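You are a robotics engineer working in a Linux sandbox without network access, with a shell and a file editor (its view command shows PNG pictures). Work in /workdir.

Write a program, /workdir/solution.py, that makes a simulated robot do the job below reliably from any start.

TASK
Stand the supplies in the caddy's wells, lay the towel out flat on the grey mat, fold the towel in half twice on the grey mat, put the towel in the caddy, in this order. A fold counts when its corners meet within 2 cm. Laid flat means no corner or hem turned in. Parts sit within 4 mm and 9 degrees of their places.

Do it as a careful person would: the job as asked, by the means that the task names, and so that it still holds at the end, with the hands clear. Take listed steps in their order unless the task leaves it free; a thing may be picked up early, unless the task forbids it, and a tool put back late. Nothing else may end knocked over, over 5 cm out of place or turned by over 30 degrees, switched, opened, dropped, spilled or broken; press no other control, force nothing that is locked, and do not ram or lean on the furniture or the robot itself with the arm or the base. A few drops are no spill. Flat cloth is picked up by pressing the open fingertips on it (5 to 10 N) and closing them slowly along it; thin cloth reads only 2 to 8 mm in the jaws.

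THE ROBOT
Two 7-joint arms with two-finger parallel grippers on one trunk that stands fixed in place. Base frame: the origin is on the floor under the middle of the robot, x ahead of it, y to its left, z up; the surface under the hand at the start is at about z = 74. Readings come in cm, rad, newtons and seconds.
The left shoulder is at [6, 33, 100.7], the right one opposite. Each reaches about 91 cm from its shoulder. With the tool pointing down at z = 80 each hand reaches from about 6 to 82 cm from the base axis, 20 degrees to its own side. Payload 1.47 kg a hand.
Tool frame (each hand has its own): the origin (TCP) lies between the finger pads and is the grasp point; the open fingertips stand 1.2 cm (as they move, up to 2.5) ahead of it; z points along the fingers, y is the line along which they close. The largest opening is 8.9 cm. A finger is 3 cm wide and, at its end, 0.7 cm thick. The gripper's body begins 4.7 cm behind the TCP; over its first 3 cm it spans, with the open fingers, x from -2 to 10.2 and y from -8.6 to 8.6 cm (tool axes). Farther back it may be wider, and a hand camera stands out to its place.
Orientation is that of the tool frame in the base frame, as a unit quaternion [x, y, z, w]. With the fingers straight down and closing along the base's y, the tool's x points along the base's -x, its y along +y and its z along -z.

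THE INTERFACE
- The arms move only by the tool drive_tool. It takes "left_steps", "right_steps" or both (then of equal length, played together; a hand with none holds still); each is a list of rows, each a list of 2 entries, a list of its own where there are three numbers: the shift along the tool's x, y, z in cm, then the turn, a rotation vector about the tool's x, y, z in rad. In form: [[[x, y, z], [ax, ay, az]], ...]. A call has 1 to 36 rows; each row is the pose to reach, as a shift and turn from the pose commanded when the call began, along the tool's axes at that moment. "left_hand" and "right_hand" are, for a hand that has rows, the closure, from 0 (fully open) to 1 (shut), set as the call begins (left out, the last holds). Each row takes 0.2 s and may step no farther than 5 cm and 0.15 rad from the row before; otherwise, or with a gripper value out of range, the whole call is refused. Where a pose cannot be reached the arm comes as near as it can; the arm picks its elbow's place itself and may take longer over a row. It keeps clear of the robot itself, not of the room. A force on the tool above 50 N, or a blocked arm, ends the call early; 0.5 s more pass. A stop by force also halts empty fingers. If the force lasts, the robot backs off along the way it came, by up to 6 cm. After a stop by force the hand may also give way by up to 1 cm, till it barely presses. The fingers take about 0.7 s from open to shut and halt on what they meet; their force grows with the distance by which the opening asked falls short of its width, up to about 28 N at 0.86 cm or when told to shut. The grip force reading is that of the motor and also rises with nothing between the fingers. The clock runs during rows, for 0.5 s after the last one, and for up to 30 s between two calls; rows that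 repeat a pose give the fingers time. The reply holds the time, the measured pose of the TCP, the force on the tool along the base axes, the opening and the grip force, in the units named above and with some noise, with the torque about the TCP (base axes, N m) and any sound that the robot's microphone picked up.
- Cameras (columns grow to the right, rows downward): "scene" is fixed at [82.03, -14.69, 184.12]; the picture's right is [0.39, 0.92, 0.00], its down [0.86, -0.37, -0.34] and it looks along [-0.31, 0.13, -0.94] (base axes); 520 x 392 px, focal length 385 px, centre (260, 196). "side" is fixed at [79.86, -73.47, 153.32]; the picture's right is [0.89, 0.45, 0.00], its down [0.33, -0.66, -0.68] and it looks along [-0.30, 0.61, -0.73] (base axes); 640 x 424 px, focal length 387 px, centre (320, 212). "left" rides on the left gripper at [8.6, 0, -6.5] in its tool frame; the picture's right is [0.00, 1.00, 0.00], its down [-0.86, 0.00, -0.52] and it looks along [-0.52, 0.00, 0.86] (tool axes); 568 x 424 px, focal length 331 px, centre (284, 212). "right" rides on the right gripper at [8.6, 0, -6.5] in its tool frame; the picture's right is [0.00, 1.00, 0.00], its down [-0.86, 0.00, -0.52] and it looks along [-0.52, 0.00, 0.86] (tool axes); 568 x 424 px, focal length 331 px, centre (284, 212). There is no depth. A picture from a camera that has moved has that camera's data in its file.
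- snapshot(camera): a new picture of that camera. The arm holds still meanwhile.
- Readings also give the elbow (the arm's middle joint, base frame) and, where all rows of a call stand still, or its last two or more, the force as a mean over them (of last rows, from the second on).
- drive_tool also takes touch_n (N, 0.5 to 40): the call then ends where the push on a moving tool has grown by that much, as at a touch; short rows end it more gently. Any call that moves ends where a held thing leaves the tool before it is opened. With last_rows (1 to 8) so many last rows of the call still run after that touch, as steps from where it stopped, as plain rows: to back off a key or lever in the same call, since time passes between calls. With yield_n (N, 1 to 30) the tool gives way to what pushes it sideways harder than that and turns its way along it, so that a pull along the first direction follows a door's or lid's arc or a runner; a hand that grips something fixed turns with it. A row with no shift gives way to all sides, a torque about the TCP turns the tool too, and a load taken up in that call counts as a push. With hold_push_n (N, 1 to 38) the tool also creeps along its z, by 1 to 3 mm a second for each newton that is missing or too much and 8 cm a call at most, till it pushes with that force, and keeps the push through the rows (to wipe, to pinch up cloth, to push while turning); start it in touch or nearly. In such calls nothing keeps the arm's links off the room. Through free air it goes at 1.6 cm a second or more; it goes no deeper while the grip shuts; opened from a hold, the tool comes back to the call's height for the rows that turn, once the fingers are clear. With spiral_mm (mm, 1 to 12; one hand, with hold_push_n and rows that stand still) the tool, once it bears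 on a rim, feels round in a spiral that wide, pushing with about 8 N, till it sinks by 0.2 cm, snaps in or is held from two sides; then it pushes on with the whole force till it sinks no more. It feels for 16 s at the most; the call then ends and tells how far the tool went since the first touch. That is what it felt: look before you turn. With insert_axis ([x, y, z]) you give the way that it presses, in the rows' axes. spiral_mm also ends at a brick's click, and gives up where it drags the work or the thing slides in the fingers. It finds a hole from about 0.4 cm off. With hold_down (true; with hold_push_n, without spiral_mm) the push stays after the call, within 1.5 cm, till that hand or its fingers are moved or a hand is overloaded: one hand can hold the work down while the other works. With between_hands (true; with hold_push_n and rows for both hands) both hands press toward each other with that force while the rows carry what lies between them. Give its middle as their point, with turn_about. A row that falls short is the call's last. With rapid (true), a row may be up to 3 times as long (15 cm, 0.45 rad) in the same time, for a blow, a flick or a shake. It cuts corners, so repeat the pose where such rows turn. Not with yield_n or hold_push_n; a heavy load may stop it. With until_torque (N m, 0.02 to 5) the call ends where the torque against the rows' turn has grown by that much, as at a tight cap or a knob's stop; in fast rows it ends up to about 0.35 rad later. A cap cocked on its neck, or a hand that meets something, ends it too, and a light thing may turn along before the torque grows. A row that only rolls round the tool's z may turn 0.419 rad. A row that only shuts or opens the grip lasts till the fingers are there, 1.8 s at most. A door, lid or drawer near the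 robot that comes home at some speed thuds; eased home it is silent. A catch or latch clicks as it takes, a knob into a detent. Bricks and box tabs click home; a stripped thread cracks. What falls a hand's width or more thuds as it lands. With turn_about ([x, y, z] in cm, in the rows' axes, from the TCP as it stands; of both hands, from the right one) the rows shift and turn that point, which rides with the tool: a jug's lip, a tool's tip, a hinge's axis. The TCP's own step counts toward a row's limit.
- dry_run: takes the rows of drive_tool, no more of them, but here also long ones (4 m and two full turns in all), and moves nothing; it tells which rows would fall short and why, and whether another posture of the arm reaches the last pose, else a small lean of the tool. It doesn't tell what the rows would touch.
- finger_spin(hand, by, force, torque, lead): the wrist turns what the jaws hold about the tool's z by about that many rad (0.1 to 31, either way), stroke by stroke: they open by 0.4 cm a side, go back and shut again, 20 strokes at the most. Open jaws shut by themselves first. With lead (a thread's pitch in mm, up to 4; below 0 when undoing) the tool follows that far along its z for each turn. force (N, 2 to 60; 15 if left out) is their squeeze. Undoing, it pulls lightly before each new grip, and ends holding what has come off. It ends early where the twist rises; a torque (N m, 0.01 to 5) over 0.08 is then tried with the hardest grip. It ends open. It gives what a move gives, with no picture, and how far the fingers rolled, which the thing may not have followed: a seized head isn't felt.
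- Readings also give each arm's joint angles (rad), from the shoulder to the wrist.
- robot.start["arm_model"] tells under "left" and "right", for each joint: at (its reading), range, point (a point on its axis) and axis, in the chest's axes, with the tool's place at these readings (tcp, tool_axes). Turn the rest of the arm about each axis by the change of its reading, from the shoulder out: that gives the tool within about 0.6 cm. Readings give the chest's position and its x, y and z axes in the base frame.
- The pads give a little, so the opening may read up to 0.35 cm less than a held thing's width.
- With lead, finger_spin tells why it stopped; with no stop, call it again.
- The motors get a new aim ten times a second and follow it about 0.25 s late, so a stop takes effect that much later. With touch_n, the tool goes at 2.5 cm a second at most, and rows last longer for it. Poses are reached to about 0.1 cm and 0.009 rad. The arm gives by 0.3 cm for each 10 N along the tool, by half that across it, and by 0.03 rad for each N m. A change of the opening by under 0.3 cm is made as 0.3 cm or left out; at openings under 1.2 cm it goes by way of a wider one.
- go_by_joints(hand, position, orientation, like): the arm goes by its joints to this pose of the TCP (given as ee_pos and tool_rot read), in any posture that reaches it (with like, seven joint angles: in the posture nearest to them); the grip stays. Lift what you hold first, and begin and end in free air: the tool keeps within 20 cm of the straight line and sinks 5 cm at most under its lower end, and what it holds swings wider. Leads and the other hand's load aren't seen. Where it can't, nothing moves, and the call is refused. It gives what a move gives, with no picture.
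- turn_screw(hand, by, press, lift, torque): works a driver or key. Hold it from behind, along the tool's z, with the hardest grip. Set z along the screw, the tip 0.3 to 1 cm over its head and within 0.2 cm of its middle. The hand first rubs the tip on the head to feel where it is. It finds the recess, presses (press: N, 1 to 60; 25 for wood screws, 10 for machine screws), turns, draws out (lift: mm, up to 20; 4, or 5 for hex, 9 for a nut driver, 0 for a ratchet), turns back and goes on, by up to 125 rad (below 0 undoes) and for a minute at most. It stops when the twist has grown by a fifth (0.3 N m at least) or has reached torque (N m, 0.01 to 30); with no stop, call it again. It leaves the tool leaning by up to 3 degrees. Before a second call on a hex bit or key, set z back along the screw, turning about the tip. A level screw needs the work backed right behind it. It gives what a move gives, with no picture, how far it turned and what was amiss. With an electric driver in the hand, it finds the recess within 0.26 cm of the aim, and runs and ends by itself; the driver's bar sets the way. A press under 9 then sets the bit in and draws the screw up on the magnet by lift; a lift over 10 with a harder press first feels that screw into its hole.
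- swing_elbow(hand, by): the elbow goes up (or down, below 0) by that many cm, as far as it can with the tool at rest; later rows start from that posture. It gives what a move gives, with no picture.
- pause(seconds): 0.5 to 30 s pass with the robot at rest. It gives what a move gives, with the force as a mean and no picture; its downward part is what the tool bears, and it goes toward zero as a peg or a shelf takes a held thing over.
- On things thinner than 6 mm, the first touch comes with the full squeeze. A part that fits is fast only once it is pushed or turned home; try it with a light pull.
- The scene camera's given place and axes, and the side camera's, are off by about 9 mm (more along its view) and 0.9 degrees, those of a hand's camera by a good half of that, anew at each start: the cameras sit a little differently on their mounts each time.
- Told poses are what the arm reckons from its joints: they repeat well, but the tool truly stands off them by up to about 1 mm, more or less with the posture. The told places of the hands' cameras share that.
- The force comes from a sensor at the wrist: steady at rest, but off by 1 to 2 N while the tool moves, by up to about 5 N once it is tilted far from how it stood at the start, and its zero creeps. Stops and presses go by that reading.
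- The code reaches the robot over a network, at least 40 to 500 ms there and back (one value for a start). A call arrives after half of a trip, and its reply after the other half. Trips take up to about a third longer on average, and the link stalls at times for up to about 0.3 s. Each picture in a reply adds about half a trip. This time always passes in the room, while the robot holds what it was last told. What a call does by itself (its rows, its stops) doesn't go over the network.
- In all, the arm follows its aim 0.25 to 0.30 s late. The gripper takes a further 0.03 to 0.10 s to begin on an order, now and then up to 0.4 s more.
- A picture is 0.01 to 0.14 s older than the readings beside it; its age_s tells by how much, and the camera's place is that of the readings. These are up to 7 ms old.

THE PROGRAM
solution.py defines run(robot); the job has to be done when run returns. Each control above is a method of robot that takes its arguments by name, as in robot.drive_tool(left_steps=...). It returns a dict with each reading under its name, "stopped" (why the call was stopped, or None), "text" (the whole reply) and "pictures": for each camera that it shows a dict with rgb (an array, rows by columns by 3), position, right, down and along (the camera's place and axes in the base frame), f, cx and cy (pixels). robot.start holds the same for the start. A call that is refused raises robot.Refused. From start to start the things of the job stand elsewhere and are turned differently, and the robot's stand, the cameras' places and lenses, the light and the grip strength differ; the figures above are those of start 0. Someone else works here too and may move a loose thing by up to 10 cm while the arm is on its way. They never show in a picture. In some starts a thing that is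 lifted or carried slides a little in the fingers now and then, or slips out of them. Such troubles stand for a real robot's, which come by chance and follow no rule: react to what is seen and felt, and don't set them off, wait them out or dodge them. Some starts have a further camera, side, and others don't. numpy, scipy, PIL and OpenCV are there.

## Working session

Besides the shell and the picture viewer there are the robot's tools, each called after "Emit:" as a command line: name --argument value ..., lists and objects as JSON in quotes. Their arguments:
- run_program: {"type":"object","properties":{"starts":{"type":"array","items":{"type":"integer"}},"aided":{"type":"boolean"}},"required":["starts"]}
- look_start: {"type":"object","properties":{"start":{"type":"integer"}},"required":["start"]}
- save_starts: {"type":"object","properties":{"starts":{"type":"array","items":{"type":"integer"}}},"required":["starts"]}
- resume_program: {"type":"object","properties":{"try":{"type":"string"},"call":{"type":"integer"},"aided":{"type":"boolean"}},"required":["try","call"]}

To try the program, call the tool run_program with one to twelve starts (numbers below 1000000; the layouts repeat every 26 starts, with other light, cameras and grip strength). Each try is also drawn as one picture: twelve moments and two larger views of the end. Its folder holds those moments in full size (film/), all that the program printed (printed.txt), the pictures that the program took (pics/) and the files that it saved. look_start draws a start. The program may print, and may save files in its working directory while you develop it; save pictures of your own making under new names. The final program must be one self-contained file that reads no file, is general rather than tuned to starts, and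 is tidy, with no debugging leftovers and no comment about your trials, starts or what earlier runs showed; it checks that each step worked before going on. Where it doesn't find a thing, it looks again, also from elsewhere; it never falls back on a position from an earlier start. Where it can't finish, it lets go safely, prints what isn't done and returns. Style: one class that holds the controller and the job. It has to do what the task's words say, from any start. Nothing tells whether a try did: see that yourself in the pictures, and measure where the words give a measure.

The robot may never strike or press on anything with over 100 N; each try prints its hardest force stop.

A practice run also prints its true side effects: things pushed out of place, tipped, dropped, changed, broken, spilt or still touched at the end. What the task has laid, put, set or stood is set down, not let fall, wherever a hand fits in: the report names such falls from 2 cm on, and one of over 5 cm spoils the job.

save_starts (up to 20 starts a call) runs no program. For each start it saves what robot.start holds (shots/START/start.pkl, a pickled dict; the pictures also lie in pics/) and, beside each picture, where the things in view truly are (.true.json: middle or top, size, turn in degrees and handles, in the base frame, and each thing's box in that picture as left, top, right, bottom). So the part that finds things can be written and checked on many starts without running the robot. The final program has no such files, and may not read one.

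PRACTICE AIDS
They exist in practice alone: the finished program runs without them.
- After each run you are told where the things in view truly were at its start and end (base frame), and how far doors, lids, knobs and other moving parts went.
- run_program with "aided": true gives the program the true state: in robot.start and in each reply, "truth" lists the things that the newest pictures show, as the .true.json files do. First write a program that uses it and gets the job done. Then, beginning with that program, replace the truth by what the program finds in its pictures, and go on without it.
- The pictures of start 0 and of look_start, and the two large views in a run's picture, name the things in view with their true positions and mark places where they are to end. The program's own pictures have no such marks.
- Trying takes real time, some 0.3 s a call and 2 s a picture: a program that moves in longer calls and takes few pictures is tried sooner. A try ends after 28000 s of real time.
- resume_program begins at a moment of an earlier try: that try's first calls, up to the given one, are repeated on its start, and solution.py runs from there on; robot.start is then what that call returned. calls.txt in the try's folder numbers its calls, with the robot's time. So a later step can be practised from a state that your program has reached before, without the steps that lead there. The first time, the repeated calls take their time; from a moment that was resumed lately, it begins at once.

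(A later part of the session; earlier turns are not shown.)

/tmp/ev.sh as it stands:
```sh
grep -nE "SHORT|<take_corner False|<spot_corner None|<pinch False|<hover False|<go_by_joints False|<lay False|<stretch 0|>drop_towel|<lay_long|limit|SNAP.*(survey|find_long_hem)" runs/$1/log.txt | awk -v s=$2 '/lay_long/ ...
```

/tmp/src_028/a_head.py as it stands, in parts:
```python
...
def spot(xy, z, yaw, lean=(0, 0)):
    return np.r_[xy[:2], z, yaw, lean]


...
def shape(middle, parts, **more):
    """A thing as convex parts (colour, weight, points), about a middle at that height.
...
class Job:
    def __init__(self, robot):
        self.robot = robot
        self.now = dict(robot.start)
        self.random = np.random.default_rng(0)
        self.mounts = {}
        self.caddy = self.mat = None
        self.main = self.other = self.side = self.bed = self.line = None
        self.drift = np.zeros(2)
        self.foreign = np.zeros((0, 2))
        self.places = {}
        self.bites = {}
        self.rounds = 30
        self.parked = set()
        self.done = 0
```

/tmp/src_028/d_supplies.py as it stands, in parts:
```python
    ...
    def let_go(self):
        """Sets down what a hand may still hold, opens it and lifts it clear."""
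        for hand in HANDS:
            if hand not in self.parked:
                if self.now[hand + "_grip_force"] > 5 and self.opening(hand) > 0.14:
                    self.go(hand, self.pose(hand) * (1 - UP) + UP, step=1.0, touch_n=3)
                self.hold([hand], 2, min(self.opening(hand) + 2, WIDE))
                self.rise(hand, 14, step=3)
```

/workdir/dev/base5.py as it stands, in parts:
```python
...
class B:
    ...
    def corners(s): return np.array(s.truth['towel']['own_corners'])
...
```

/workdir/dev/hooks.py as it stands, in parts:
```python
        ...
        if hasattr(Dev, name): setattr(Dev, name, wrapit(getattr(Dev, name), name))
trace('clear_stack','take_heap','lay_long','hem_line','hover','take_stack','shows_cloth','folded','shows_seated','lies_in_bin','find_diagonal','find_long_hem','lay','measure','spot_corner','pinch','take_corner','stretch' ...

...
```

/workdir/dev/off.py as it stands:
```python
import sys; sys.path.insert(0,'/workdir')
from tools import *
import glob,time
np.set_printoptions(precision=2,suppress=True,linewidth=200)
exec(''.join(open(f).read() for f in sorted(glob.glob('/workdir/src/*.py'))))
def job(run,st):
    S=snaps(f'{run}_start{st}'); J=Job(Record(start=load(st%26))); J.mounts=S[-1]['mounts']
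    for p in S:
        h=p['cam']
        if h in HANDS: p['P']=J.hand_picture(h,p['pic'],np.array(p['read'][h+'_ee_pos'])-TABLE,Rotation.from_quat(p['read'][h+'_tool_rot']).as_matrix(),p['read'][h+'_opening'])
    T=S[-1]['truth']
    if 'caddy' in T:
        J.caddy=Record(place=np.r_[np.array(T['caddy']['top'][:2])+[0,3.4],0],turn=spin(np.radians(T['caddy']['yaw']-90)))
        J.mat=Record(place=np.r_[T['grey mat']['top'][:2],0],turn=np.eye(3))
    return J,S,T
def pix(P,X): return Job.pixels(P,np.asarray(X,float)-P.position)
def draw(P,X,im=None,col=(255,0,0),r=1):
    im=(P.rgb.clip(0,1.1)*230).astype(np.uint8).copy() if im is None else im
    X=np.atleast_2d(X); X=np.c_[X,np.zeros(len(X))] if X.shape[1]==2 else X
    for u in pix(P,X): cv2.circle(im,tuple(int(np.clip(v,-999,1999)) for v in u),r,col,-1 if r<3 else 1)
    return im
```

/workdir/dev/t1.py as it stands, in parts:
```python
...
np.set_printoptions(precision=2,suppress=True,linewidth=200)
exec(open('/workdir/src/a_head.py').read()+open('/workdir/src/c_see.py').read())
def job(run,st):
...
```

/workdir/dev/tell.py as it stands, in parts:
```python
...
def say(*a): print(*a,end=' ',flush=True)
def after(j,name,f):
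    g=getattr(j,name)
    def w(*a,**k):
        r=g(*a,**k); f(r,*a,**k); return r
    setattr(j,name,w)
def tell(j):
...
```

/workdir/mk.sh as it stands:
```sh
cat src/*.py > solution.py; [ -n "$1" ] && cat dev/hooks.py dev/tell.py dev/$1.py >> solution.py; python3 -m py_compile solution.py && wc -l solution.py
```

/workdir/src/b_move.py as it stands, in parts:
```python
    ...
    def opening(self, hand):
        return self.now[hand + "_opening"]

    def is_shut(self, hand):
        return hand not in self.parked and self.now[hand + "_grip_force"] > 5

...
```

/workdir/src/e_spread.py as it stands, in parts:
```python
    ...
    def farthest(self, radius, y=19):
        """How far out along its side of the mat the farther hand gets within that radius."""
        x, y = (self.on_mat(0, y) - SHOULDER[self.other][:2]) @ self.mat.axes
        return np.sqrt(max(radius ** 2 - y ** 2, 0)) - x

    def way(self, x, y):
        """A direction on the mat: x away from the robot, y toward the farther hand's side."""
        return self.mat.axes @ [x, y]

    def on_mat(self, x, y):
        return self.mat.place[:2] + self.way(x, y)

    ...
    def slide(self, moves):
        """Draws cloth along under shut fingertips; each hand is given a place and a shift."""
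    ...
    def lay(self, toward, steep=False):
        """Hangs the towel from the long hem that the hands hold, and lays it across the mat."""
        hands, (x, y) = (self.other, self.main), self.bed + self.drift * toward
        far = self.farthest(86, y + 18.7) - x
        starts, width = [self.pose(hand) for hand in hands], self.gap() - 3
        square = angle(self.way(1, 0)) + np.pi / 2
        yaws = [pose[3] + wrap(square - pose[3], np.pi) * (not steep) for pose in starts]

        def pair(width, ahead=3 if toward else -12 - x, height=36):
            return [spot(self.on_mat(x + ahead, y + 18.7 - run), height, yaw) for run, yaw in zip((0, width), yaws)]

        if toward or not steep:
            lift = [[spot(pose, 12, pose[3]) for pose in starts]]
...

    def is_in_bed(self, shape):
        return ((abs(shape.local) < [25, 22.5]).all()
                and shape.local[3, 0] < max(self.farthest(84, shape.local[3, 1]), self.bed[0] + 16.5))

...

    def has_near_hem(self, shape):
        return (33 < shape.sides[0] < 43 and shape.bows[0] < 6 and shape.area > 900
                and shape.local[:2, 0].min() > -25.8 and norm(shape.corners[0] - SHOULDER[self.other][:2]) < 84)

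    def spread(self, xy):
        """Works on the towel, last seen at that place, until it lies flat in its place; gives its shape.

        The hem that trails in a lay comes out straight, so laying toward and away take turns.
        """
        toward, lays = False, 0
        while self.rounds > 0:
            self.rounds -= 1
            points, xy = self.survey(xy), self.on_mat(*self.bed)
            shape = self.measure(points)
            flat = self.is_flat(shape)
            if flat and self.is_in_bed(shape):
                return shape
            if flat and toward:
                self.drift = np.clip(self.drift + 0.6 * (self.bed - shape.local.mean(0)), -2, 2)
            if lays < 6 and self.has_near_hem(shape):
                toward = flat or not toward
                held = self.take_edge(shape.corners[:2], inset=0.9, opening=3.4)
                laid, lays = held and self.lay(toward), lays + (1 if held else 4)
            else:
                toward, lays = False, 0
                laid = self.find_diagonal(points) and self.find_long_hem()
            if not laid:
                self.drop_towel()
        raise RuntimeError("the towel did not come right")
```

```bash
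cd /workdir && python3 - <<'E'
def sub(f,a,b):
    s=open(f).read(); assert s.count(a)==1,(f,a,s.count(a)); open(f,'w').write(s.replace(a,b))
e='src/e_spread.py'
s=open(e).read()
i,k=s.index('    def is_in_bed'),s.index('    def has_near_hem')
s=s[:i]+'''    def is_in_reach(self, shape):
        return shape.local[3, 0] < max(self.farthest(84, shape.local[3, 1]), self.bed[0] + 16.5)

    def draw_nearer(self, shape):
        """Draws the flat towel to its place by its near corners; a push would crease it."""
        spots = 0.88 * shape.corners[:2] + 0.12 * shape.corners[2:]
        pulls = [self.way(min(self.bed[0] - 15.65 - x, 0), 0) for x in shape.local[:2, 0]]
        self.slide(dict(zip((self.other, self.main), zip(spots, pulls))))

'''+s[k:]
open(e,'w').write(s)
sub(e,'''            if flat and self.is_in_bed(shape):
                return shape
            if flat and toward:
                self.drift = np.clip(self.drift + 0.6 * (self.bed - shape.local.mean(0)), -2, 2)
''','''            if flat and (abs(shape.local) < [25, 22.5]).all():
                if self.is_in_reach(shape):
                    return shape
                if lays < 6:
                    self.draw_nearer(shape)
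                    lays += 1
                    continue
''')
sub(e,'''        hands, (x, y) = (self.other, self.main), self.bed + self.drift * toward
        far = self.farthest(86, y + 18.7) - x
''','''        hands, x, y = (self.other, self.main), max(self.bed[0], -7.3), self.bed[1] - 0.4
        far = self.farthest(86, y + 18) - x
''')
sub(e,'''            return [spot(self.on_mat(x + ahead, y + 18.7 - run), height, yaw) for run, yaw in zip((0, width), yaws)]
''','''            return [spot(self.on_mat(x + ahead, y + half * width), height, yaw) for half, yaw in zip((0.5, -0.5), yaws)]
''')
sub('src/b_move.py' if 'self.drift' in open('src/b_move.py').read() else 'src/a_head.py','''        self.drift = np.zeros(2)
''','')
sub('src/d_supplies.py','''if self.now[hand + "_grip_force"] > 5 and self.opening(hand) > 0.14:''','''if self.is_shut(hand) and self.opening(hand) > 0.14:''')
sub('dev/tell.py','''    after(j,'drop_towel\'''','''    after(j,'draw_nearer',lambda r,s: say('D'))
    after(j,'drop_towel\'''')
E
grep -n "drift\|is_in_bed" src/* dev/mock.py dev/hooks.py dev/tell.py; sed -n '/def lay(self/,/def measure/p' src/e_spread.py; sh mk.sh && python3 dev/mock.py 2>&1 | tail -30
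```

```text
dev/mock.py:62:    F.poly=rect(J,b-15.6+3,b+15.7+3,-19.9,19.9); J.is_in_bed=lambda s,f=iter((0,0,1)): next(f); flat=J.spread(J.on_mat(0,0)); print('smooth',flat.sides)
    def lay(self, toward, steep=False):
        """Hangs the towel from the long hem that the hands hold, and lays it across the mat."""
        hands, x, y = (self.other, self.main), max(self.bed[0], -7.3), self.bed[1] - 0.4
        far = self.farthest(86, y + 18) - x
        starts, width = [self.pose(hand) for hand in hands], self.gap() - 3
        square = angle(self.way(1, 0)) + np.pi / 2
        yaws = [pose[3] + wrap(square - pose[3], np.pi) * (not steep) for pose in starts]

        def pair(width, ahead=3 if toward else -12 - x, height=36):
            return [spot(self.on_mat(x + ahead, y + half * width), height, yaw) for half, yaw in zip((0.5, -0.5), yaws)]

        if toward or not steep:
            lift = [[spot(pose, 12, pose[3]) for pose in starts]]
        else:
            over, slack = self.on_mat(-10, y - 8), starts[1] + 0.08 * (starts[0] - starts[1])
            high = np.sqrt(max(width ** 2 - norm(over - starts[0][:2]) ** 2, 100))
            lift = [[starts[0], spot(slack, 8, yaws[1])], [starts[0], spot(over, high + 2, yaws[1])],
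                    [starts[0] + UP * 18, spot(over, high + 20, yaws[1])]]
        width = self.carry_both(*lift, pair(width)) and self.stretch(pair, 42)
        if not width:
            return False
        first = min(far, 22) if toward else -25.5 - x
        legs = (((first, 31), (first - 9, 24), (0, 12), (-10, 3), (-14, 1.2)) if toward else
                ((first + 10, 25), (min(far, first + 37), 4)))
        self.carry_both(pair(width - 0.7, first, 34 if toward else 33), step=3, settle=4)
        if not self.has_cloth(*hands) or not self.move_both(*[pair(width - 0.7, *leg) for leg in legs], step=3):
            return False
        if toward:
            self.hold(hands, 2, 3.5)
            back = np.r_[self.way(-5, 0), 0, 0, 0, 0]
            lows = [spot(pose, 0.9 + 1.5 * np.sin(norm(pose[4:])), pose[3], pose[4:]) for pose in map(self.pose, hands)]
            self.move({hand: [low, low + back, low + back + UP * 10] for hand, low in zip(hands, lows)}, step=2)
        else:
            self.release(*hands)
        return True

    def measure(self, points):
1371 solution.py
heap True
[32.   7.8] [0.7  0.71] [ 0.71 -0.7 ]
diag True
hem False
hem False
smooth [39.6  31.14 39.68 31.26]
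f1 True
f2 True
[20.18 15.96 20.22 15.91]
left True [58.47 36.59  7.    3.93  0.   -0.  ]
release at [ 21.8  -15.98   1.75   3.93  -0.     0.  ] 0.6703172530265498
left True [58.77 36.89  7.    3.93 -0.    0.  ]
release at [ 8.3  -6.    1.    2.36 -0.   -0.  ] -1.1592875982083042
stow False
True
out True
release at [ 0.24 -0.11  4.    3.73 -0.    0.  ] 0.0
['spares case', 'cell tester', 'receiver battery', 'grease pot', 'shaft oiler'] 235.79999999999993
start 20 [-8.3  0. ]
heap True
[ 40.  -37.2] [ 0.6 -0.8] [0.8 0.6]
diag True
hem False
hem False
Traceback (most recent call last):
  File "/workdir/dev/mock.py", line 62, in <module>
    F.poly=rect(J,b-15.6+3,b+15.7+3,-19.9,19.9); J.is_in_bed=lambda s,f=iter((0,0,1)): next(f); flat=J.spread(J.on_mat(0,0)); print('smooth',flat.sides)
                                                                                                     ~~~~~~~~^^^^^^^^^^^^^^^
  File "<string>", line 1191, in spread
RuntimeError: the towel did not come right
```

```bash
cd /workdir && sed -i 's/J.is_in_bed=lambda s,f=iter((0,0,1)): next(f)/J.is_in_reach=lambda s,f=iter((0,0,1)): next(f); J.is_flat=lambda s,f=iter((0,0,1,1,1)): next(f)/' dev/mock.py && python3 dev/mock.py 2>&1 | tail -42; sh mk.sh run_job
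```

```text
f1 True
f2 True
[20.18 15.96 20.22 15.91]
left True [58.47 36.59  7.    3.93 -0.    0.  ]
release at [ 21.8  -15.98   1.75   3.93   0.    -0.  ] 0.6703172530265515
left True [58.77 36.89  7.    3.93  0.    0.  ]
release at [ 8.3  -6.    1.    2.36  0.   -0.  ] -1.1592875982083037
stow False
True
out True
release at [ 0.24 -0.11  4.    3.73 -0.    0.  ] 0.0
['spares case', 'cell tester', 'receiver battery', 'grease pot', 'shaft oiler'] 384.3999999999997
start 20 [-8.3  0. ]
heap True
[ 40.  -37.2] [ 0.6 -0.8] [0.8 0.6]
diag True
hem False
hem False
smooth [39.57 31.14 39.67 31.24]
f1 True
f2 True
[20.15 15.93 20.24 15.96]
stow False
True
out True
release at [ 0.24 -0.06  4.    3.52  0.    0.  ] -0.0
['spares case', 'cell tester', 'receiver battery', 'grease pot', 'shaft oiler'] 379.3999999999996
start 25 [-8.3  1.7]
heap True
[ 36.1 -42.2] [ 0.6 -0.8] [0.8 0.6]
diag True
hem False
hem False
smooth [39.61 31.18 39.57 31.16]
f1 True
f2 True
[20.17 15.93 20.24 15.91]
stow False
True
out True
release at [ 0.19 -0.04  4.    3.35 -0.    0.  ] -0.0
['spares case', 'cell tester', 'receiver battery', 'grease pot', 'shaft oiler'] 377.59999999999957
1493 solution.py
```

Emit:
run_program --starts '[134,142,150,155,176,181,169,147,144,131,136,154]' --aided true

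```text
start 134: the program ran to its end; ended at 1052 s after 497 calls; force stops 0; side effects: pc towel is still touched; picture: runs/030_start134/film.png
truly, at the start (base frame, cm): receiver battery middle [51.9, 15.3, 76.8], turned 88.0 degrees; shaft oiler middle [34.5, 15.3, 78.1], turned -85.0 degrees; spares case middle [60.3, 6.3, 76.3], turned 66.0 degrees; grease pot middle [45.4, 13.5, 76.3], turned -109.0 degrees; cell tester middle [67.3, 11.6, 77.2], turned -161.0 degrees; towel middle [65.1, -12.9, 76.4], its own corners [[68.7, -5.7, 74.3], [58.6, -10.6, 74.4], [56.5, -23.7, 74.4], [71.7, -6.3, 76.7]], 22% lying open; grey mat top [49.0, -44.2, 74.0], turned 90.0 degrees; caddy top [39.5, -9.6, 74.4], turned 90.0 degrees; pond caddy middle [39.5, -6.2, 75.5], turned -90.0 degrees; knurled nut middle [33.5, 31.0, 74.9], turned -90.0 degrees; scrap tray middle [50.5, 31.0, 75.5], turned -90.0 degrees
truly, at the end (base frame, cm): receiver battery middle [29.9, 4.4, 77.2], turned 0.0 degrees; shaft oiler middle [35.0, 4.4, 78.5], turned -56.0 degrees; spares case middle [40.0, 4.2, 76.7], turned 90.0 degrees; grease pot middle [45.0, 4.4, 76.7], turned -80.0 degrees; cell tester middle [50.0, 4.2, 77.6], turned 90.0 degrees; towel middle [56.1, -45.9, 74.7], its own corners [[63.3, -35.7, 74.3], [38.0, -28.9, 76.5], [73.8, -40.1, 74.3], [64.5, -70.0, 74.3]], 57% lying open; grey mat top [49.0, -44.2, 74.0], turned 90.0 degrees; caddy top [39.9, -9.6, 74.4], turned 90.0 degrees; pond caddy middle [39.9, -6.2, 75.5], turned -90.0 degrees
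sup t=247 22n L L h1 h3 S 98n T! DROP479 66n L h7 h1 S 100f t=608 [ 4.4 -0.3] 
 f1 -0.2,1.0 -0.4,1.1 ok o0.56 | f2 -0.1,1.0 -0.3,0.8 0.1,-0.5 z2.0 R1.5 ok left0 o1.47 G 
 bin True 1.5,0.1 1.6,-0.1 0.0,-1.0 z1.6 R1.9 a270 [-7.6 -9.3] [10.9  9.3] t=719
 23n L L L h2 h5 DROP870 62n L h2 h1 DROP959 38n L h4 h1 TIME {}

start 142: the program ran to its end; ended at 880 s after 442 calls; force stops 0; side effects: none; picture: runs/030_start142/film.png
truly, at the start (base frame, cm): receiver battery middle [54.7, 12.4, 76.8], turned -6.0 degrees; shaft oiler middle [36.2, 14.7, 78.1], turned 37.0 degrees; spares case middle [72.3, 15.0, 76.3], turned 146.0 degrees; grease pot middle [63.5, 8.3, 76.3], turned -80.0 degrees; cell tester middle [43.0, 14.6, 77.2], turned 0.0 degrees; towel middle [67.4, -13.1, 76.3], its own corners [[68.9, -5.1, 74.6], [60.6, -12.6, 74.4], [61.5, -25.7, 74.4], [73.1, -4.9, 76.4]], 24% lying open; grey mat top [49.0, -44.2, 74.0], turned 90.0 degrees; caddy top [39.5, -9.6, 74.4], turned 90.0 degrees; scrap tray middle [50.5, 31.0, 75.5], turned -90.0 degrees; pond caddy middle [39.5, -6.2, 75.5], turned -90.0 degrees; knurled nut middle [33.5, 31.0, 74.9], turned -90.0 degrees; chipped propeller middle [33.5, 38.0, 75.3], turned -90.0 degrees
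truly, at the end (base frame, cm): receiver battery middle [29.5, 4.1, 77.2], turned -1.0 degrees; shaft oiler middle [34.5, 3.9, 78.5], turned 66.0 degrees; spares case middle [39.5, 3.8, 76.7], turned 88.0 degrees; grease pot middle [44.5, 3.8, 76.7], turned -49.0 degrees; cell tester middle [49.5, 3.5, 77.6], turned -91.0 degrees; towel middle [40.6, -10.0, 76.1], its own corners [[48.5, -17.3, 77.2], [49.2, -17.1, 75.9], [49.4, -17.7, 75.2], [49.2, -18.0, 74.7]], 23% lying open; grey mat top [49.0, -44.2, 74.0], turned 90.0 degrees; caddy top [39.1, -10.0, 74.4], turned 89.0 degrees; pond caddy middle [39.2, -6.6, 75.5], turned -91.0 degrees; propeller nozzle middle [36.5, 64.0, 75.8], turned -90.0 degrees; spinner nut middle [33.5, 51.0, 75.2], turned -90.0 degrees; knurled nut middle [33.5, 45.0, 74.9], turned -90.0 degrees; chipped propeller middle [33.5, 38.0, 75.3], turned -90.0 degrees
sup t=278 24n L h4 h4 DROP371 49n L h3 h1 S 100f t=494 [ 5.3 -0.4] 
 f1 -0.4,0.7 -0.2,1.3 ok o0.49 | f2 -0.2,0.8 -0.4,0.6 0.0,-0.8 z2.0 R1.6 ok left0 o1.05 G 
 bin True 0.4,-0.1 0.7,-0.3 -0.1,-0.4 z2.8 R0.8 a249 [-9.4 -8.4] [10.6  8.4] t=600
 22n L L h4 h2 S 100f t=758 [4.3 0.6] 
 f1 0.2,-0.3 -0.5,1.4 ok o0.32 o0.53 | f2 0.2,-0.3 -0.4,0.1 -0.3,-1.5 z2.6 R1.6 ok left0 o0.94 G 
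 bin True 0.2,0.3 0.0,0.9 -0.7,0.7 z3.2 R1.0 a271 [-8.2 -7.8] [11.2  8.8] t=880
 {}

start 150: the program ran to its end; ended at 1051 s after 489 calls; force stops 0; side effects: none; picture: runs/030_start150/film.png
truly, at the start (base frame, cm): receiver battery middle [62.4, 5.2, 76.8], turned 92.0 degrees; shaft oiler middle [29.1, 2.7, 78.1], turned -62.0 degrees; spares case middle [55.0, 3.0, 76.3], turned -164.0 degrees; grease pot middle [39.8, 5.1, 76.3], turned 91.0 degrees; cell tester middle [46.9, 2.3, 77.2], turned 133.0 degrees; towel middle [68.8, -21.1, 76.4], its own corners [[70.8, -13.6, 74.3], [61.6, -20.3, 74.5], [61.8, -33.4, 74.6], [75.1, -13.4, 76.4]], 22% lying open; grey mat top [49.0, -54.2, 74.0], turned 90.0 degrees; caddy top [39.5, -19.6, 74.4], turned 90.0 degrees; scrap tray middle [50.5, 21.0, 75.5], turned -90.0 degrees; knurled nut middle [33.5, 21.0, 74.9], turned -90.0 degrees; pond caddy middle [39.5, -16.2, 75.5], turned -90.0 degrees; chipped propeller middle [33.5, 28.0, 75.3], turned -90.0 degrees; knurled nut middle [33.5, 35.0, 74.9], turned -90.0 degrees; spinner nut middle [33.5, 41.0, 75.2], turned -90.0 degrees
truly, at the end (base frame, cm): receiver battery middle [29.6, -5.6, 77.2], turned 180.0 degrees; shaft oiler middle [34.7, -5.7, 78.5], turned -120.0 degrees; spares case middle [39.6, -5.7, 76.7], turned -91.0 degrees; grease pot middle [44.6, -5.7, 76.7], turned 61.0 degrees; cell tester middle [49.6, -5.9, 77.6], turned -91.0 degrees; towel middle [42.4, -54.6, 74.3], its own corners [[26.5, -74.1, 74.3], [58.2, -74.5, 74.8], [58.7, -35.4, 74.5], [27.3, -34.3, 74.8]], 100% lying open; grey mat top [49.0, -54.2, 74.0], turned 90.0 degrees; teal t-shirt middle [47.6, -88.2, 76.6], its own corners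 (two of the hem, then the upper outer ends) [[42.5, -98.5, 74.2], [40.8, -81.2, 74.7], [46.5, -84.1, 74.1], [47.3, -92.8, 74.1]], the middle of its top edge [49.0, -81.2, 75.1], 22% lying open; pond caddy middle [39.5, -16.3, 75.5], turned -91.0 degrees; folded teal t-shirt middle [46.0, -114.3, 75.0], turned -91.0 degrees; folded teal t-shirt middle [45.0, -114.7, 77.1], turned -89.0 degrees
sup t=236 22n L h1 h8 S 90n T 93n A 100f D 100f t=546 [0.3 0.5] 
 f1 0.5,0.3 -0.6,1.2 ok o0.43 | f2 0.6,0.3 -0.2,0.7 0.5,-0.8 z2.0 R1.7 ok | f2 0.5,0.4 -0.3,0.7 0.4,-0.8 z2.0 R1.7 ok slid 0.5,0.4 -0.3,0.7 0.4,-0.8 z2.0 R1.7 left0 o1.28 G 
 bin True 1.6,-1.1 1.7,-0.4 0.4,-1.6 z3.1 R1.9 a270 [-9.  -8.9] [10.5  8.2] t=678
 23n L! DROP716 22n L L! DROP776 22n L L h1 h9 S 97n T 93n TIME {'short': 4}

start 155: the program ran to its end; ended at 1052 s after 452 calls; force stops 0; side effects: pc towel is still touched; picture: runs/030_start155/film.png
truly, at the start (base frame, cm): receiver battery middle [48.6, 0.6, 76.8], turned 14.0 degrees; shaft oiler middle [37.5, 3.7, 78.1], turned -2.0 degrees; spares case middle [66.7, -1.1, 76.3], turned 2.0 degrees; grease pot middle [79.6, -7.2, 76.3], turned -75.0 degrees; cell tester middle [33.1, -1.5, 77.2], turned -175.0 degrees; towel middle [73.2, -25.7, 76.4], its own corners [[74.4, -18.1, 74.3], [66.1, -25.5, 74.4], [66.8, -38.0, 74.5], [79.1, -17.0, 76.7]], 23% lying open; grey mat top [54.0, -59.2, 74.0], turned 90.0 degrees; caddy top [44.5, -24.6, 74.4], turned 90.0 degrees; knurled nut middle [38.5, 16.0, 74.9], turned -90.0 degrees; scrap tray middle [55.5, 16.0, 75.5], turned -90.0 degrees; chipped propeller middle [38.5, 23.0, 75.3], turned -90.0 degrees; pond caddy middle [44.5, -21.2, 75.5], turned -90.0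 degrees; knurled nut middle [38.5, 30.0, 74.9], turned -90.0 degrees; spinner nut middle [38.5, 36.0, 75.2], turned -90.0 degrees
truly, at the end (base frame, cm): receiver battery middle [34.6, -10.6, 77.2], turned 1.0 degrees; shaft oiler middle [39.7, -10.7, 78.5], turned -3.0 degrees; spares case middle [44.7, -10.7, 76.7], turned 89.0 degrees; grease pot middle [49.7, -10.6, 76.7], turned -104.0 degrees; cell tester middle [54.7, -10.8, 77.6], turned -90.0 degrees; towel middle [53.6, -60.6, 75.2], its own corners [[42.4, -64.5, 77.0], [37.1, -42.2, 74.4], [53.8, -63.8, 74.3], [65.1, -79.7, 78.2]], 49% lying open; grey mat top [54.0, -59.2, 74.0], turned 90.0 degrees; caddy top [44.6, -24.6, 74.4], turned 90.0 degrees; teal t-shirt middle [52.6, -93.2, 76.6], its own corners (two of the hem, then the upper outer ends) [[47.5, -103.5, 74.2], [45.8, -86.2, 74.7], [51.5, -89.1, 74.1], [52.3, -97.8, 74.1]], the middle of its top edge [54.0, -86.3, 75.1], 22% lying open; pond caddy middle [44.6, -21.2, 75.5], turned -90.0 degrees; folded teal t-shirt middle [51.0, -119.3, 75.0], turned -91.0 degrees; folded teal t-shirt middle [50.0, -119.7, 77.1], turned -89.0 degrees
sup t=247 23n L h4 h1 S 47n L h2 h1 S 74n T 65n L h3 h7 S 97n T 61n L h2 h6 S 77n T 67n L TIME {}

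start 176: the program ran to its end; ended at 1052 s after 446 calls; force stops 0; side effects: none; picture: runs/030_start176/film.png
truly, at the start (base frame, cm): receiver battery middle [62.4, 5.2, 76.8], turned 92.0 degrees; shaft oiler middle [29.1, 2.6, 78.1], turned -62.0 degrees; spares case middle [55.0, 3.0, 76.3], turned -164.0 degrees; grease pot middle [39.8, 5.0, 76.3], turned 91.0 degrees; cell tester middle [46.9, 2.3, 77.2], turned 133.0 degrees; towel middle [68.8, -21.1, 76.4], its own corners [[70.8, -13.7, 74.3], [61.5, -20.3, 74.5], [61.8, -33.4, 74.6], [75.1, -13.4, 76.4]], 22% lying open; grey mat top [49.0, -54.2, 74.0], turned 90.0 degrees; caddy top [39.5, -19.6, 74.4], turned 90.0 degrees; scrap tray middle [50.5, 21.0, 75.5], turned -90.0 degrees; knurled nut middle [33.5, 21.0, 74.9], turned -90.0 degrees; pond caddy middle [39.5, -16.2, 75.5], turned -90.0 degrees; chipped propeller middle [33.5, 28.0, 75.3], turned -90.0 degrees; knurled nut middle [33.5, 35.0, 74.9], turned -90.0 degrees; leaflet middle [75.4, 38.0, 87.3], turned -90.0 degrees
truly, at the end (base frame, cm): receiver battery middle [29.5, -5.6, 77.2], turned 179.0 degrees; shaft oiler middle [34.4, -5.7, 78.5], turned -122.0 degrees; spares case middle [39.6, -5.8, 76.7], turned -90.0 degrees; grease pot middle [44.6, -5.8, 76.7], turned 61.0 degrees; cell tester middle [49.6, -5.9, 77.6], turned -90.0 degrees; towel middle [40.7, -19.3, 76.4], its own corners [[47.3, -27.2, 74.7], [46.9, -28.4, 75.0], [47.8, -28.3, 76.0], [47.7, -27.2, 77.0]], 21% lying open; grey mat top [49.0, -54.2, 74.0], turned 90.0 degrees; pond caddy middle [39.4, -16.2, 75.5], turned -90.0 degrees; propeller nozzle middle [36.5, 54.0, 75.8], turned -90.0 degrees; spinner nut middle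 [33.5, 41.0, 75.2], turned -90.0 degrees; knurled nut middle [33.5, 35.0, 74.9], turned -90.0 degrees
sup t=318 22n L h7 h2 S 99n T 98n L h1 h7 S 94n T 96n A 100f D 100f t=887 [ 0.2 -0.6] 
 f1 1.1,0.3 -0.3,1.3 ok o0.32 o0.69 | f2 1.0,0.3 1.0,0.4 0.5,-1.1 z3.3 R1.6 ok | f2 1.1,0.3 1.1,0.4 0.6,-1.2 z3.1 R1.7 ok slid 1.1,0.3 1.1,0.4 0.6,-1.2 z3.1 R1.7 left0 o1.03 G 
 bin True -0.4,-1.2 0.5,-1.1 0.4,0.0 z3.0 R1.4 a244 [-8.2 -8.6] [10.1  9.1] t=1048
 {}

start 181: the program ran to its end; ended at 1054 s after 450 calls; force stops 0; side effects: none; picture: runs/030_start181/film.png
truly, at the start (base frame, cm): receiver battery middle [48.6, 0.6, 76.8], turned 14.0 degrees; shaft oiler middle [37.5, 3.7, 78.1], turned -2.0 degrees; spares case middle [66.7, -1.1, 76.3], turned 2.0 degrees; grease pot middle [79.6, -7.2, 76.3], turned -75.0 degrees; cell tester middle [33.1, -1.5, 77.2], turned -175.0 degrees; towel middle [73.2, -25.7, 76.4], its own corners [[74.4, -18.2, 74.3], [66.1, -25.5, 74.4], [66.8, -38.0, 74.5], [79.1, -17.1, 76.7]], 23% lying open; grey mat top [54.0, -59.2, 74.0], turned 90.0 degrees; caddy top [44.5, -24.6, 74.4], turned 90.0 degrees; propeller nozzle middle [41.5, 49.0, 75.8], turned -90.0 degrees; pond caddy middle [44.5, -21.2, 75.5], turned -90.0 degrees; spinner nut middle [38.5, 36.0, 75.2], turned -90.0 degrees; knurled nut middle [38.5, 30.0, 74.9], turned -90.0 degrees; chipped propeller middle [38.5, 23.0, 75.3], turned -90.0 degrees
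truly, at the end (base frame, cm): receiver battery middle [34.8, -10.8, 77.2], turned -1.0 degrees; shaft oiler middle [39.8, -10.9, 78.5], turned -3.0 degrees; spares case middle [44.8, -10.9, 76.7], turned 90.0 degrees; grease pot middle [49.8, -11.1, 76.7], turned -108.0 degrees; cell tester middle [54.8, -11.2, 77.6], turned -91.0 degrees; towel middle [44.4, -64.1, 75.2], its own corners [[55.9, -80.7, 78.0], [60.0, -67.9, 75.2], [32.8, -41.0, 75.7], [51.1, -56.1, 74.5]], 44% lying open; grey mat top [54.0, -59.2, 74.0], turned 90.0 degrees; caddy top [44.6, -24.9, 74.4], turned 89.0 degrees; teal t-shirt middle [52.6, -93.1, 76.4], its own corners (two of the hem, then the upper outer ends) [[47.4, -103.5, 74.2], [45.8, -86.2, 74.7], [51.5, -89.2, 74.1], [52.2, -97.8, 74.1]], the middle of its top edge [53.9, -86.2, 74.9], 22% lying open; propeller nozzle middle [41.5, 49.0, 75.8], turned -90.0 degrees; folded teal t-shirt middle [51.0, -119.3, 75.0], turned -91.0 degrees; folded teal t-shirt middle [50.0, -119.7, 77.1], turned -89.0 degrees; spinner nut middle [38.5, 36.0, 75.2], turned -90.0 degrees
sup t=506 23n L! DROP548 23n L c!r DROP644 45n L L! DROP740 31n L c!r DROP781 54n L c!r DROP821 54n L c!r DROP858 53n L c!r DROP896 54n c!r DROP904 54n c!r DROP913 54n L c!r DROP953 54n c!r DROP961 54n L c!l DROP1049 TIME {'short': 1}

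start 169: the program ran to its end; ended at 898 s after 445 calls; force stops 0; side effects: none; picture: runs/030_start169/film.png
truly, at the start (base frame, cm): receiver battery middle [73.6, 62.5, 76.8], turned -60.0 degrees; shaft oiler middle [46.3, 71.8, 78.1], turned 27.0 degrees; spares case middle [64.6, 73.1, 76.3], turned -6.0 degrees; grease pot middle [30.2, 72.4, 76.3], turned 103.0 degrees; cell tester middle [59.7, 66.3, 77.2], turned -99.0 degrees; towel middle [71.1, 46.9, 76.4], its own corners [[73.5, 54.2, 74.3], [63.9, 48.2, 74.4], [63.7, 35.4, 74.4], [78.1, 54.1, 76.5]], 23% lying open; grey mat top [49.0, 15.8, 74.0], turned 90.0 degrees; caddy top [39.5, 50.4, 74.4], turned 90.0 degrees; pond caddy middle [39.5, 53.8, 75.5], turned -90.0 degrees; teal t-shirt middle [47.6, -18.3, 76.6], its own corners (two of the hem, then the upper outer ends) [[42.4, -28.5, 74.2], [40.8, -11.2, 74.7], [46.5, -14.2, 74.1], [47.2, -22.8, 74.1]], the middle of its top edge [48.9, -11.3, 75.1], 22% lying open
truly, at the end (base frame, cm): receiver battery middle [29.4, 64.3, 77.2], turned -1.0 degrees; shaft oiler middle [34.3, 64.3, 78.5], turned -3.0 degrees; spares case middle [39.4, 64.2, 76.7], turned 89.0 degrees; grease pot middle [44.4, 64.1, 76.7], turned 46.0 degrees; cell tester middle [49.4, 64.1, 77.6], turned -91.0 degrees; towel middle [40.2, 51.2, 75.9], its own corners [[49.4, 43.3, 76.0], [48.9, 43.6, 76.7], [48.3, 43.8, 74.7], [49.3, 44.0, 75.4]], 24% lying open; grey mat top [49.0, 15.8, 74.0], turned 90.0 degrees; caddy top [39.2, 50.3, 74.4], turned 89.0 degrees; pond caddy middle [39.2, 53.7, 75.5], turned -91.0 degrees; folded teal t-shirt middle [45.0, -44.7, 77.1], turned -89.0 degrees
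sup t=238 23n L h1 h5 A 99f t=387 [0.5 0.9] 
 f1 -0.6,1.1 -0.2,0.9 ok o0.44 | f2 -0.6,1.2 -0.6,0.9 -0.5,-0.3 z2.2 R1.5 ok left0 o1.08 G 
 bin True 0.5,-0.4 1.0,0.0 0.4,0.1 z2.6 R1.0 a276 [-10.   -7.3] [9.5 9.6] t=495
 23n L L h1 h1 w0 S! DROP638 42n L L h3 h4 S 100f t=789 [0.6 1.1] 
 f1 -0.3,1.4 0.7,1.6 ok o0.52 | f2 -0.3,1.4 0.0,0.9 -0.7,0.1 z2.1 R1.4 ok left0 o0.88 G 
 bin True 1.0,0.2 1.1,-0.5 0.6,-0.2 z2.7 R1.2 a286 [-9.  -6.8] [10.3  9.7] t=898
 {}

start 147: the program ran to its end; ended at 1053 s after 452 calls; force stops 0; side effects: none; picture: runs/030_start147/film.png
truly, at the start (base frame, cm): receiver battery middle [34.8, 77.3, 76.8], turned -58.0 degrees; shaft oiler middle [25.4, 77.6, 78.1], turned 58.0 degrees; spares case middle [27.4, 84.1, 76.3], turned -122.0 degrees; grease pot middle [44.6, 78.5, 76.3], turned 81.0 degrees; cell tester middle [76.6, 65.1, 77.2], turned -142.0 degrees; towel middle [71.1, 51.2, 76.3], its own corners [[68.9, 59.3, 74.3], [64.1, 48.9, 74.4], [70.7, 37.2, 74.4], [74.1, 61.2, 76.2]], 23% lying open; grey mat top [49.0, 20.8, 74.0], turned 90.0 degrees; caddy top [39.5, 55.4, 74.4], turned 90.0 degrees; teal t-shirt middle [47.6, -13.2, 76.6], its own corners (two of the hem, then the upper outer ends) [[42.5, -23.5, 74.2], [40.8, -6.2, 74.7], [46.5, -9.1, 74.1], [47.2, -17.8, 74.1]], the middle of its top edge [48.9, -6.3, 75.1], 22% lying open
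truly, at the end (base frame, cm): receiver battery middle [29.7, 69.2, 77.2], turned 90.0 degrees; shaft oiler middle [34.7, 69.2, 78.5], turned -2.0 degrees; spares case middle [39.6, 69.2, 76.7], turned -91.0 degrees; grease pot middle [44.7, 69.2, 76.7], turned 45.0 degrees; cell tester middle [49.7, 69.2, 77.6], turned -90.0 degrees; towel middle [47.0, 20.2, 74.3], its own corners [[63.6, 38.9, 74.6], [32.1, 40.4, 74.8], [29.2, 2.5, 74.5], [60.5, -0.6, 74.3]], 98% lying open; grey mat top [49.0, 20.8, 74.0], turned 90.0 degrees; caddy top [39.6, 55.3, 74.4], turned 90.0 degrees; teal t-shirt middle [47.6, -13.2, 76.6], its own corners (two of the hem, then the upper outer ends) [[42.5, -23.5, 74.2], [40.8, -6.2, 74.7], [46.5, -9.1, 74.1], [47.2, -17.8, 74.1]], the middle of its top edge [48.9, -6.3, 75.1], 22% lying open
sup t=341 23n L h1 h1 S 86n T! DROP531 98f T 100f t=606 [ 0.3 -1. ] 
 f1 0.2,0.8 0.1,1.0 ok o0.45 | f2 0.1,0.8 0.0,0.6 -0.3,-0.4 z2.1 R1.3 ok left0 o0.73 G 
 bin True 0.5,-0.4 0.1,0.2 -0.3,-0.3 z2.1 R0.8 a273 [-9.5 -7.2] [9.9 9.5] t=739
 24n DROP766 23n L L L h1 h2 S 89n T 98n TIME {}

start 144: the program ran to its end; ended at 761 s after 375 calls; force stops 0; side effects: none; picture: runs/030_start144/film.png
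truly, at the start (base frame, cm): receiver battery middle [39.9, 29.8, 76.8], turned 80.0 degrees; shaft oiler middle [34.3, 27.9, 78.1], turned -37.0 degrees; spares case middle [63.1, 26.0, 76.3], turned 52.0 degrees; grease pot middle [54.1, 27.1, 76.3], turned 168.0 degrees; cell tester middle [73.8, 23.0, 77.2], turned -68.0 degrees; towel middle [66.8, 7.4, 76.4], its own corners [[68.0, 14.7, 74.3], [59.5, 7.6, 74.4], [60.8, -5.1, 74.4], [72.8, 15.9, 76.4]], 23% lying open; grey mat top [54.0, -29.2, 74.0], turned 90.0 degrees; caddy top [44.5, 5.4, 74.4], turned 90.0 degrees; pond caddy middle [44.5, 8.8, 75.5], turned -90.0 degrees; knurled nut middle [38.5, 46.0, 74.9], turned -90.0 degrees; scrap tray middle [55.5, 46.0, 75.5], turned -90.0 degrees; chipped propeller middle [38.5, 53.0, 75.3], turned -90.0 degrees
truly, at the end (base frame, cm): receiver battery middle [34.7, 19.5, 77.2], turned 90.0 degrees; shaft oiler middle [39.7, 19.5, 78.5], turned -99.0 degrees; spares case middle [44.7, 19.4, 76.7], turned -91.0 degrees; grease pot middle [49.7, 19.4, 76.7], turned -163.0 degrees; cell tester middle [54.8, 19.3, 77.6], turned -91.0 degrees; towel middle [45.5, 6.1, 76.2], its own corners [[54.1, -2.4, 75.5], [53.6, -2.1, 76.8], [52.8, -2.2, 75.0], [53.6, -1.7, 75.2]], 22% lying open; grey mat top [54.0, -29.2, 74.0], turned 90.0 degrees; caddy top [44.6, 5.5, 74.4], turned 89.0 degrees; pond caddy middle [44.6, 8.9, 75.5], turned -91.0 degrees
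sup t=293 23n L L L h1 h4 A 94n T 97n A 100f t=636 [-0.9 -0.6] 
 f1 -0.6,0.7 0.3,1.2 ok o0.53 | f2 -0.5,0.7 0.0,0.5 -0.3,-0.5 z2.0 R1.2 ok left0 o1.25 G 
 bin True 0.8,0.5 1.3,-0.2 0.8,0.1 z2.8 R1.3 a260 [-8.5 -7.6] [9.8 9.2] t=759
 {}

start 131: the program ran to its end; ended at 1045 s after 512 calls; force stops 0; side effects: none; picture: runs/030_start131/film.png
truly, at the start (base frame, cm): receiver battery middle [60.5, 32.3, 76.8], turned -85.0 degrees; shaft oiler middle [35.2, 39.2, 78.1], turned -74.0 degrees; spares case middle [61.8, 38.7, 76.3], turned -8.0 degrees; grease pot middle [75.1, 31.0, 76.3], turned -99.0 degrees; cell tester middle [70.9, 36.9, 77.2], turned -9.0 degrees; towel middle [72.4, 15.0, 76.4], its own corners [[72.1, 23.0, 74.4], [65.9, 15.5, 74.8], [69.3, 2.2, 74.4], [77.9, 24.1, 76.2]], 22% lying open; grey mat top [54.0, -19.2, 74.0], turned 90.0 degrees; caddy top [44.5, 15.4, 74.4], turned 90.0 degrees; knurled nut middle [38.5, 56.0, 74.9], turned -90.0 degrees; pond caddy middle [44.5, 18.8, 75.5], turned -90.0 degrees; scrap tray middle [55.5, 56.0, 75.5], turned -90.0 degrees; chipped propeller middle [38.5, 63.0, 75.3], turned -90.0 degrees
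truly, at the end (base frame, cm): receiver battery middle [35.0, 29.4, 77.2], turned -91.0 degrees; shaft oiler middle [40.0, 29.4, 78.5], turned -73.0 degrees; spares case middle [45.0, 29.3, 76.7], turned -91.0 degrees; grease pot middle [50.0, 29.3, 76.7], turned -100.0 degrees; cell tester middle [55.0, 29.1, 77.6], turned -91.0 degrees; towel middle [45.8, 15.7, 76.4], its own corners [[55.0, 8.8, 75.1], [54.3, 8.9, 74.7], [54.0, 8.1, 76.3], [55.0, 8.8, 75.7]], 23% lying open; grey mat top [54.0, -19.2, 74.0], turned 90.0 degrees; caddy top [44.8, 15.4, 74.4], turned 89.0 degrees; pond caddy middle [44.8, 18.8, 75.5], turned -91.0 degrees
sup t=267 22n L h5 h1 S 87n T 100n A 100f t=514 [0.3 0.2] 
 f1 -0.3,0.9 -0.6,1.1 ok o0.49 | f2 -0.3,0.8 -0.8,0.9 -0.2,-0.4 z2.1 R1.4 ok left0 o1.13 G 
 bin True 2.5,0.7 3.1,0.9 2.8,0.7 z3.6 R3.2 a257 [-8.8 -8.4] [10.7  8.4] t=623
 23n L! DROP660 23n L L h1 h10 A 97n T 99n A 100f t=932 [ 0.1 -0.2] 
 f1 -0.3,0.6 -0.3,1.1 ok o0.43 | f2 -0.2,0.7 -0.7,0.9 -0.2,-0.6 z2.0 R1.6 ok left0 o0.99 G 
 bin True 0.7,-0.1 0.7,-0.1 -0.3,-0.8 z2.3 R1.2 a267 [-10.   -8.4] [10.3  8.4] t=1045
 {}

start 136: the program ran to its end; ended at 924 s after 473 calls; force stops 0; side effects: none; picture: runs/030_start136/film.png
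truly, at the start (base frame, cm): receiver battery middle [61.1, 63.7, 76.8], turned 93.0 degrees; shaft oiler middle [29.2, 62.3, 78.1], turned 75.0 degrees; spares case middle [67.1, 55.6, 76.3], turned 89.0 degrees; grease pot middle [47.3, 63.9, 76.3], turned 146.0 degrees; cell tester middle [24.2, 64.7, 77.2], turned 109.0 degrees; towel middle [64.2, 38.4, 76.3], its own corners [[65.7, 46.1, 74.3], [57.0, 38.9, 74.4], [58.0, 26.4, 74.4], [70.5, 46.6, 76.8]], 23% lying open; grey mat top [49.0, 5.8, 74.0], turned 90.0 degrees; caddy top [39.5, 40.4, 74.4], turned 90.0 degrees; pond caddy middle [39.5, 43.8, 75.5], turned -90.0 degrees
truly, at the end (base frame, cm): receiver battery middle [29.6, 54.3, 77.2], turned 89.0 degrees; shaft oiler middle [34.7, 54.3, 78.5], turned 14.0 degrees; spares case middle [39.6, 54.2, 76.7], turned 89.0 degrees; grease pot middle [44.6, 54.2, 76.7], turned 115.0 degrees; cell tester middle [49.6, 54.2, 77.6], turned -90.0 degrees; towel middle [40.3, 40.3, 76.3], its own corners [[48.4, 33.7, 75.0], [49.1, 33.6, 75.6], [49.6, 32.8, 76.3], [48.6, 33.2, 77.1]], 22% lying open; grey mat top [49.0, 5.8, 74.0], turned 90.0 degrees; caddy top [39.5, 40.3, 74.4], turned 90.0 degrees; pond caddy middle [39.5, 43.7, 75.5], turned -90.0 degrees; folded teal t-shirt middle [45.0, -54.7, 77.1], turned -89.0 degrees; teal t-shirt middle [47.6, -28.2, 76.6], its own corners (two of the hem, then the upper outer ends) [[42.5, -38.5, 74.2], [40.8, -21.2, 74.7], [46.5, -24.1, 74.1], [47.2, -32.8, 74.1]], the middle of its top edge [48.9, -21.3, 75.1], 22% lying open
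sup t=217 23n L h1 h2 S 87n L h7 h5 A 99f t=470 [ 0.4 -0.5] 
 f1 -0.1,0.7 0.5,1.0 ok o0.45 | f2 -0.1,0.7 0.1,0.7 -0.6,-0.5 z2.1 R1.4 ok left0 o0.95 G 
 bin True 0.0,0.3 0.9,-0.2 0.0,0.0 z2.5 R1.0 a271 [-8.5 -8.2] [10.6  8.3] t=577
 23n L L L h5 h2 S 100f T 99f t=815 [ 0.1 -1.1] 
 f1 0.5,0.3 0.8,1.2 ok o0.53 | f2 0.5,0.4 0.4,0.9 -0.4,0.1 z2.7 R1.1 ok left0 o0.93 G 
 bin True 0.7,-0.1 1.2,-0.9 0.2,-0.5 z3.1 R1.5 a256 [-10.2  -8.7] [10.2  8.6] t=923
 {'short': 1}

start 154: the program ran to its end; ended at 829 s after 403 calls; force stops 0; side effects: none; picture: runs/030_start154/film.png
truly, at the start (base frame, cm): receiver battery middle [42.6, 68.4, 76.8], turned 73.0 degrees; shaft oiler middle [68.6, 69.6, 78.1], turned 29.0 degrees; spares case middle [51.7, 69.2, 76.3], turned -165.0 degrees; grease pot middle [32.8, 69.9, 76.3], turned -82.0 degrees; cell tester middle [64.8, 60.4, 77.2], turned -27.0 degrees; towel middle [71.5, 43.2, 76.4], its own corners [[75.4, 49.7, 74.5], [64.8, 45.9, 74.4], [62.1, 32.8, 74.4], [79.5, 48.7, 76.0]], 23% lying open; grey mat top [54.0, 10.8, 74.0], turned 90.0 degrees; caddy top [44.5, 45.4, 74.4], turned 90.0 degrees; pond caddy middle [44.5, 48.8, 75.5], turned -90.0 degrees; teal t-shirt middle [52.6, -23.2, 76.6], its own corners (two of the hem, then the upper outer ends) [[47.5, -33.5, 74.2], [45.8, -16.2, 74.7], [51.5, -19.1, 74.1], [52.2, -27.8, 74.1]], the middle of its top edge [53.9, -16.3, 75.1], 22% lying open
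truly, at the end (base frame, cm): receiver battery middle [34.6, 59.3, 77.2], turned 89.0 degrees; shaft oiler middle [39.5, 59.2, 78.5], turned -1.0 degrees; spares case middle [44.6, 59.2, 76.7], turned -90.0 degrees; grease pot middle [49.6, 59.3, 76.7], turned -112.0 degrees; cell tester middle [54.6, 59.2, 77.6], turned 89.0 degrees; towel middle [44.7, 45.4, 76.3], its own corners [[54.4, 38.8, 76.6], [53.5, 38.9, 77.4], [51.9, 38.6, 74.7], [53.2, 38.3, 75.2]], 22% lying open; grey mat top [54.0, 10.8, 74.0], turned 90.0 degrees; caddy top [44.5, 45.4, 74.4], turned 90.0 degrees; pond caddy middle [44.5, 48.8, 75.5], turned -90.0 degrees; folded teal t-shirt middle [50.0, -49.7, 77.1], turned -89.0 degrees
sup t=228 23n L h1 h9 A 100f t=377 [ 1.  -0.1] 
 f1 -0.4,0.5 0.0,0.6 ok o0.44 | f2 -0.4,0.4 -0.5,-0.1 -0.7,-1.1 z2.1 R1.5 ok left0 o1.24 G 
 bin True 0.1,-0.3 0.4,-0.4 -0.6,-0.6 z3.6 R1.0 a230 [-8.7 -7. ] [10.6  9.5] t=494
 20n L L h3 h1 S 100f T 99f t=712 [-1.2  0.3] 
 f1 0.1,0.7 0.9,1.6 ok o0.44 | f2 0.1,0.7 -0.1,0.3 -0.9,-0.4 z2.1 R1.5 ok left0 o0.88 G 
 bin True 1.3,-0.3 2.5,0.2 1.6,0.3 z3.4 R2.5 a260 [-10.7  -9. ] [10.   8.6] t=828
 {}
```

```bash
cd /workdir && sh /tmp/ev.sh 030_start181 70; echo; sh /tmp/ev.sh 030_start155 60
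```

```text
763: <lay_long False
765: >drop_towel
770: SNAP 77 right spread/survey 
772: SNAP 78 right spread/survey 
795: <pinch False
816: <lay_long True
818: SNAP 81 right find_diagonal/survey 
820: SNAP 82 right find_diagonal/survey 
833: <pinch False
846: <pinch False
859: <pinch False
861: <take_corner False
863: >drop_towel
866: SNAP 86 right spread/survey 
889: <pinch False
902: <pinch False
923: <lay_long True
925: SNAP 90 right find_diagonal/survey 
927: SNAP 91 right find_diagonal/survey 
944: <lay_long False
946: >drop_towel
949: SNAP 93 right spread/survey 
951: SNAP 94 right spread/survey 
982: <lay_long True
984: SNAP 96 right find_diagonal/survey 
992: <take_corner False
994: >drop_towel
997: SNAP 98 right spread/survey 
1028: <lay_long True
1030: SNAP 100 right find_diagonal/survey 
1038: <take_corner False
1040: >drop_towel
1043: SNAP 102 right spread/survey 
1074: <lay_long True
1076: SNAP 104 right find_diagonal/survey 
1078: <take_corner False
1080: >drop_towel
1083: SNAP 105 right spread/survey 
1114: <lay_long True
1116: SNAP 107 right find_diagonal/survey 
1124: <take_corner False
1126: >drop_towel
1129: SNAP 109 right spread/survey 
1147: <take_corner False
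1150: >drop_towel
1153: SNAP 111 right spread/survey 
1171: <take_corner False
1174: >drop_towel
1177: SNAP 113 right spread/survey 
1208: <lay_long True
1210: SNAP 115 right find_diagonal/survey 
1218: <take_corner False
1220: >drop_towel
1223: SNAP 117 right spread/survey 
1241: <take_corner False
1244: >drop_towel
1247: SNAP 119 right spread/survey 
1270: <pinch False
1283: <pinch False
1304: <lay_long True
1306: SNAP 123 right find_diagonal/survey 
1308: SNAP 124 right find_diagonal/survey 
1326: <go_by_joints False
1328:SHORT {'left': ([ 30.46, -40.52, 8.33, 2.63, 0.42, -0.35])} ['left hand row 21 (row 21: the arm would meet the other arm; short by 2.2 cm and 0.035 rad)']
1331: <go_by_joints False
1332: <hover False
1333: <take_corner False
1335: >drop_towel

380: <lay_long True
382: SNAP 43 right find_diagonal/survey 
384: SNAP 44 right find_diagonal/survey 
436: SNAP 47 right spread/find_long_hem 
480: SNAP 49 right spread/survey 
511: <lay_long True
513: SNAP 51 right find_diagonal/survey 
515: SNAP 52 right find_diagonal/survey 
569: SNAP 55 right spread/find_long_hem 
613: SNAP 57 right spread/survey 
680: SNAP 60 right spread/survey 
682: SNAP 61 right spread/survey 
713: <lay_long True
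715: SNAP 63 right find_diagonal/survey 
765: SNAP 66 right spread/find_long_hem 
807: SNAP 68 right spread/survey 
809: SNAP 69 right spread/survey 
876: SNAP 72 right spread/survey 
878: SNAP 73 right spread/survey 
910: <lay_long True
912: SNAP 75 right find_diagonal/survey 
962: SNAP 78 right spread/find_long_hem 
1006: SNAP 80 right spread/survey 
1008: SNAP 81 right spread/survey 
1075: SNAP 84 right spread/survey 
1077: SNAP 85 right spread/survey 
1108: <lay_long True
1110: SNAP 87 right find_diagonal/survey 
```

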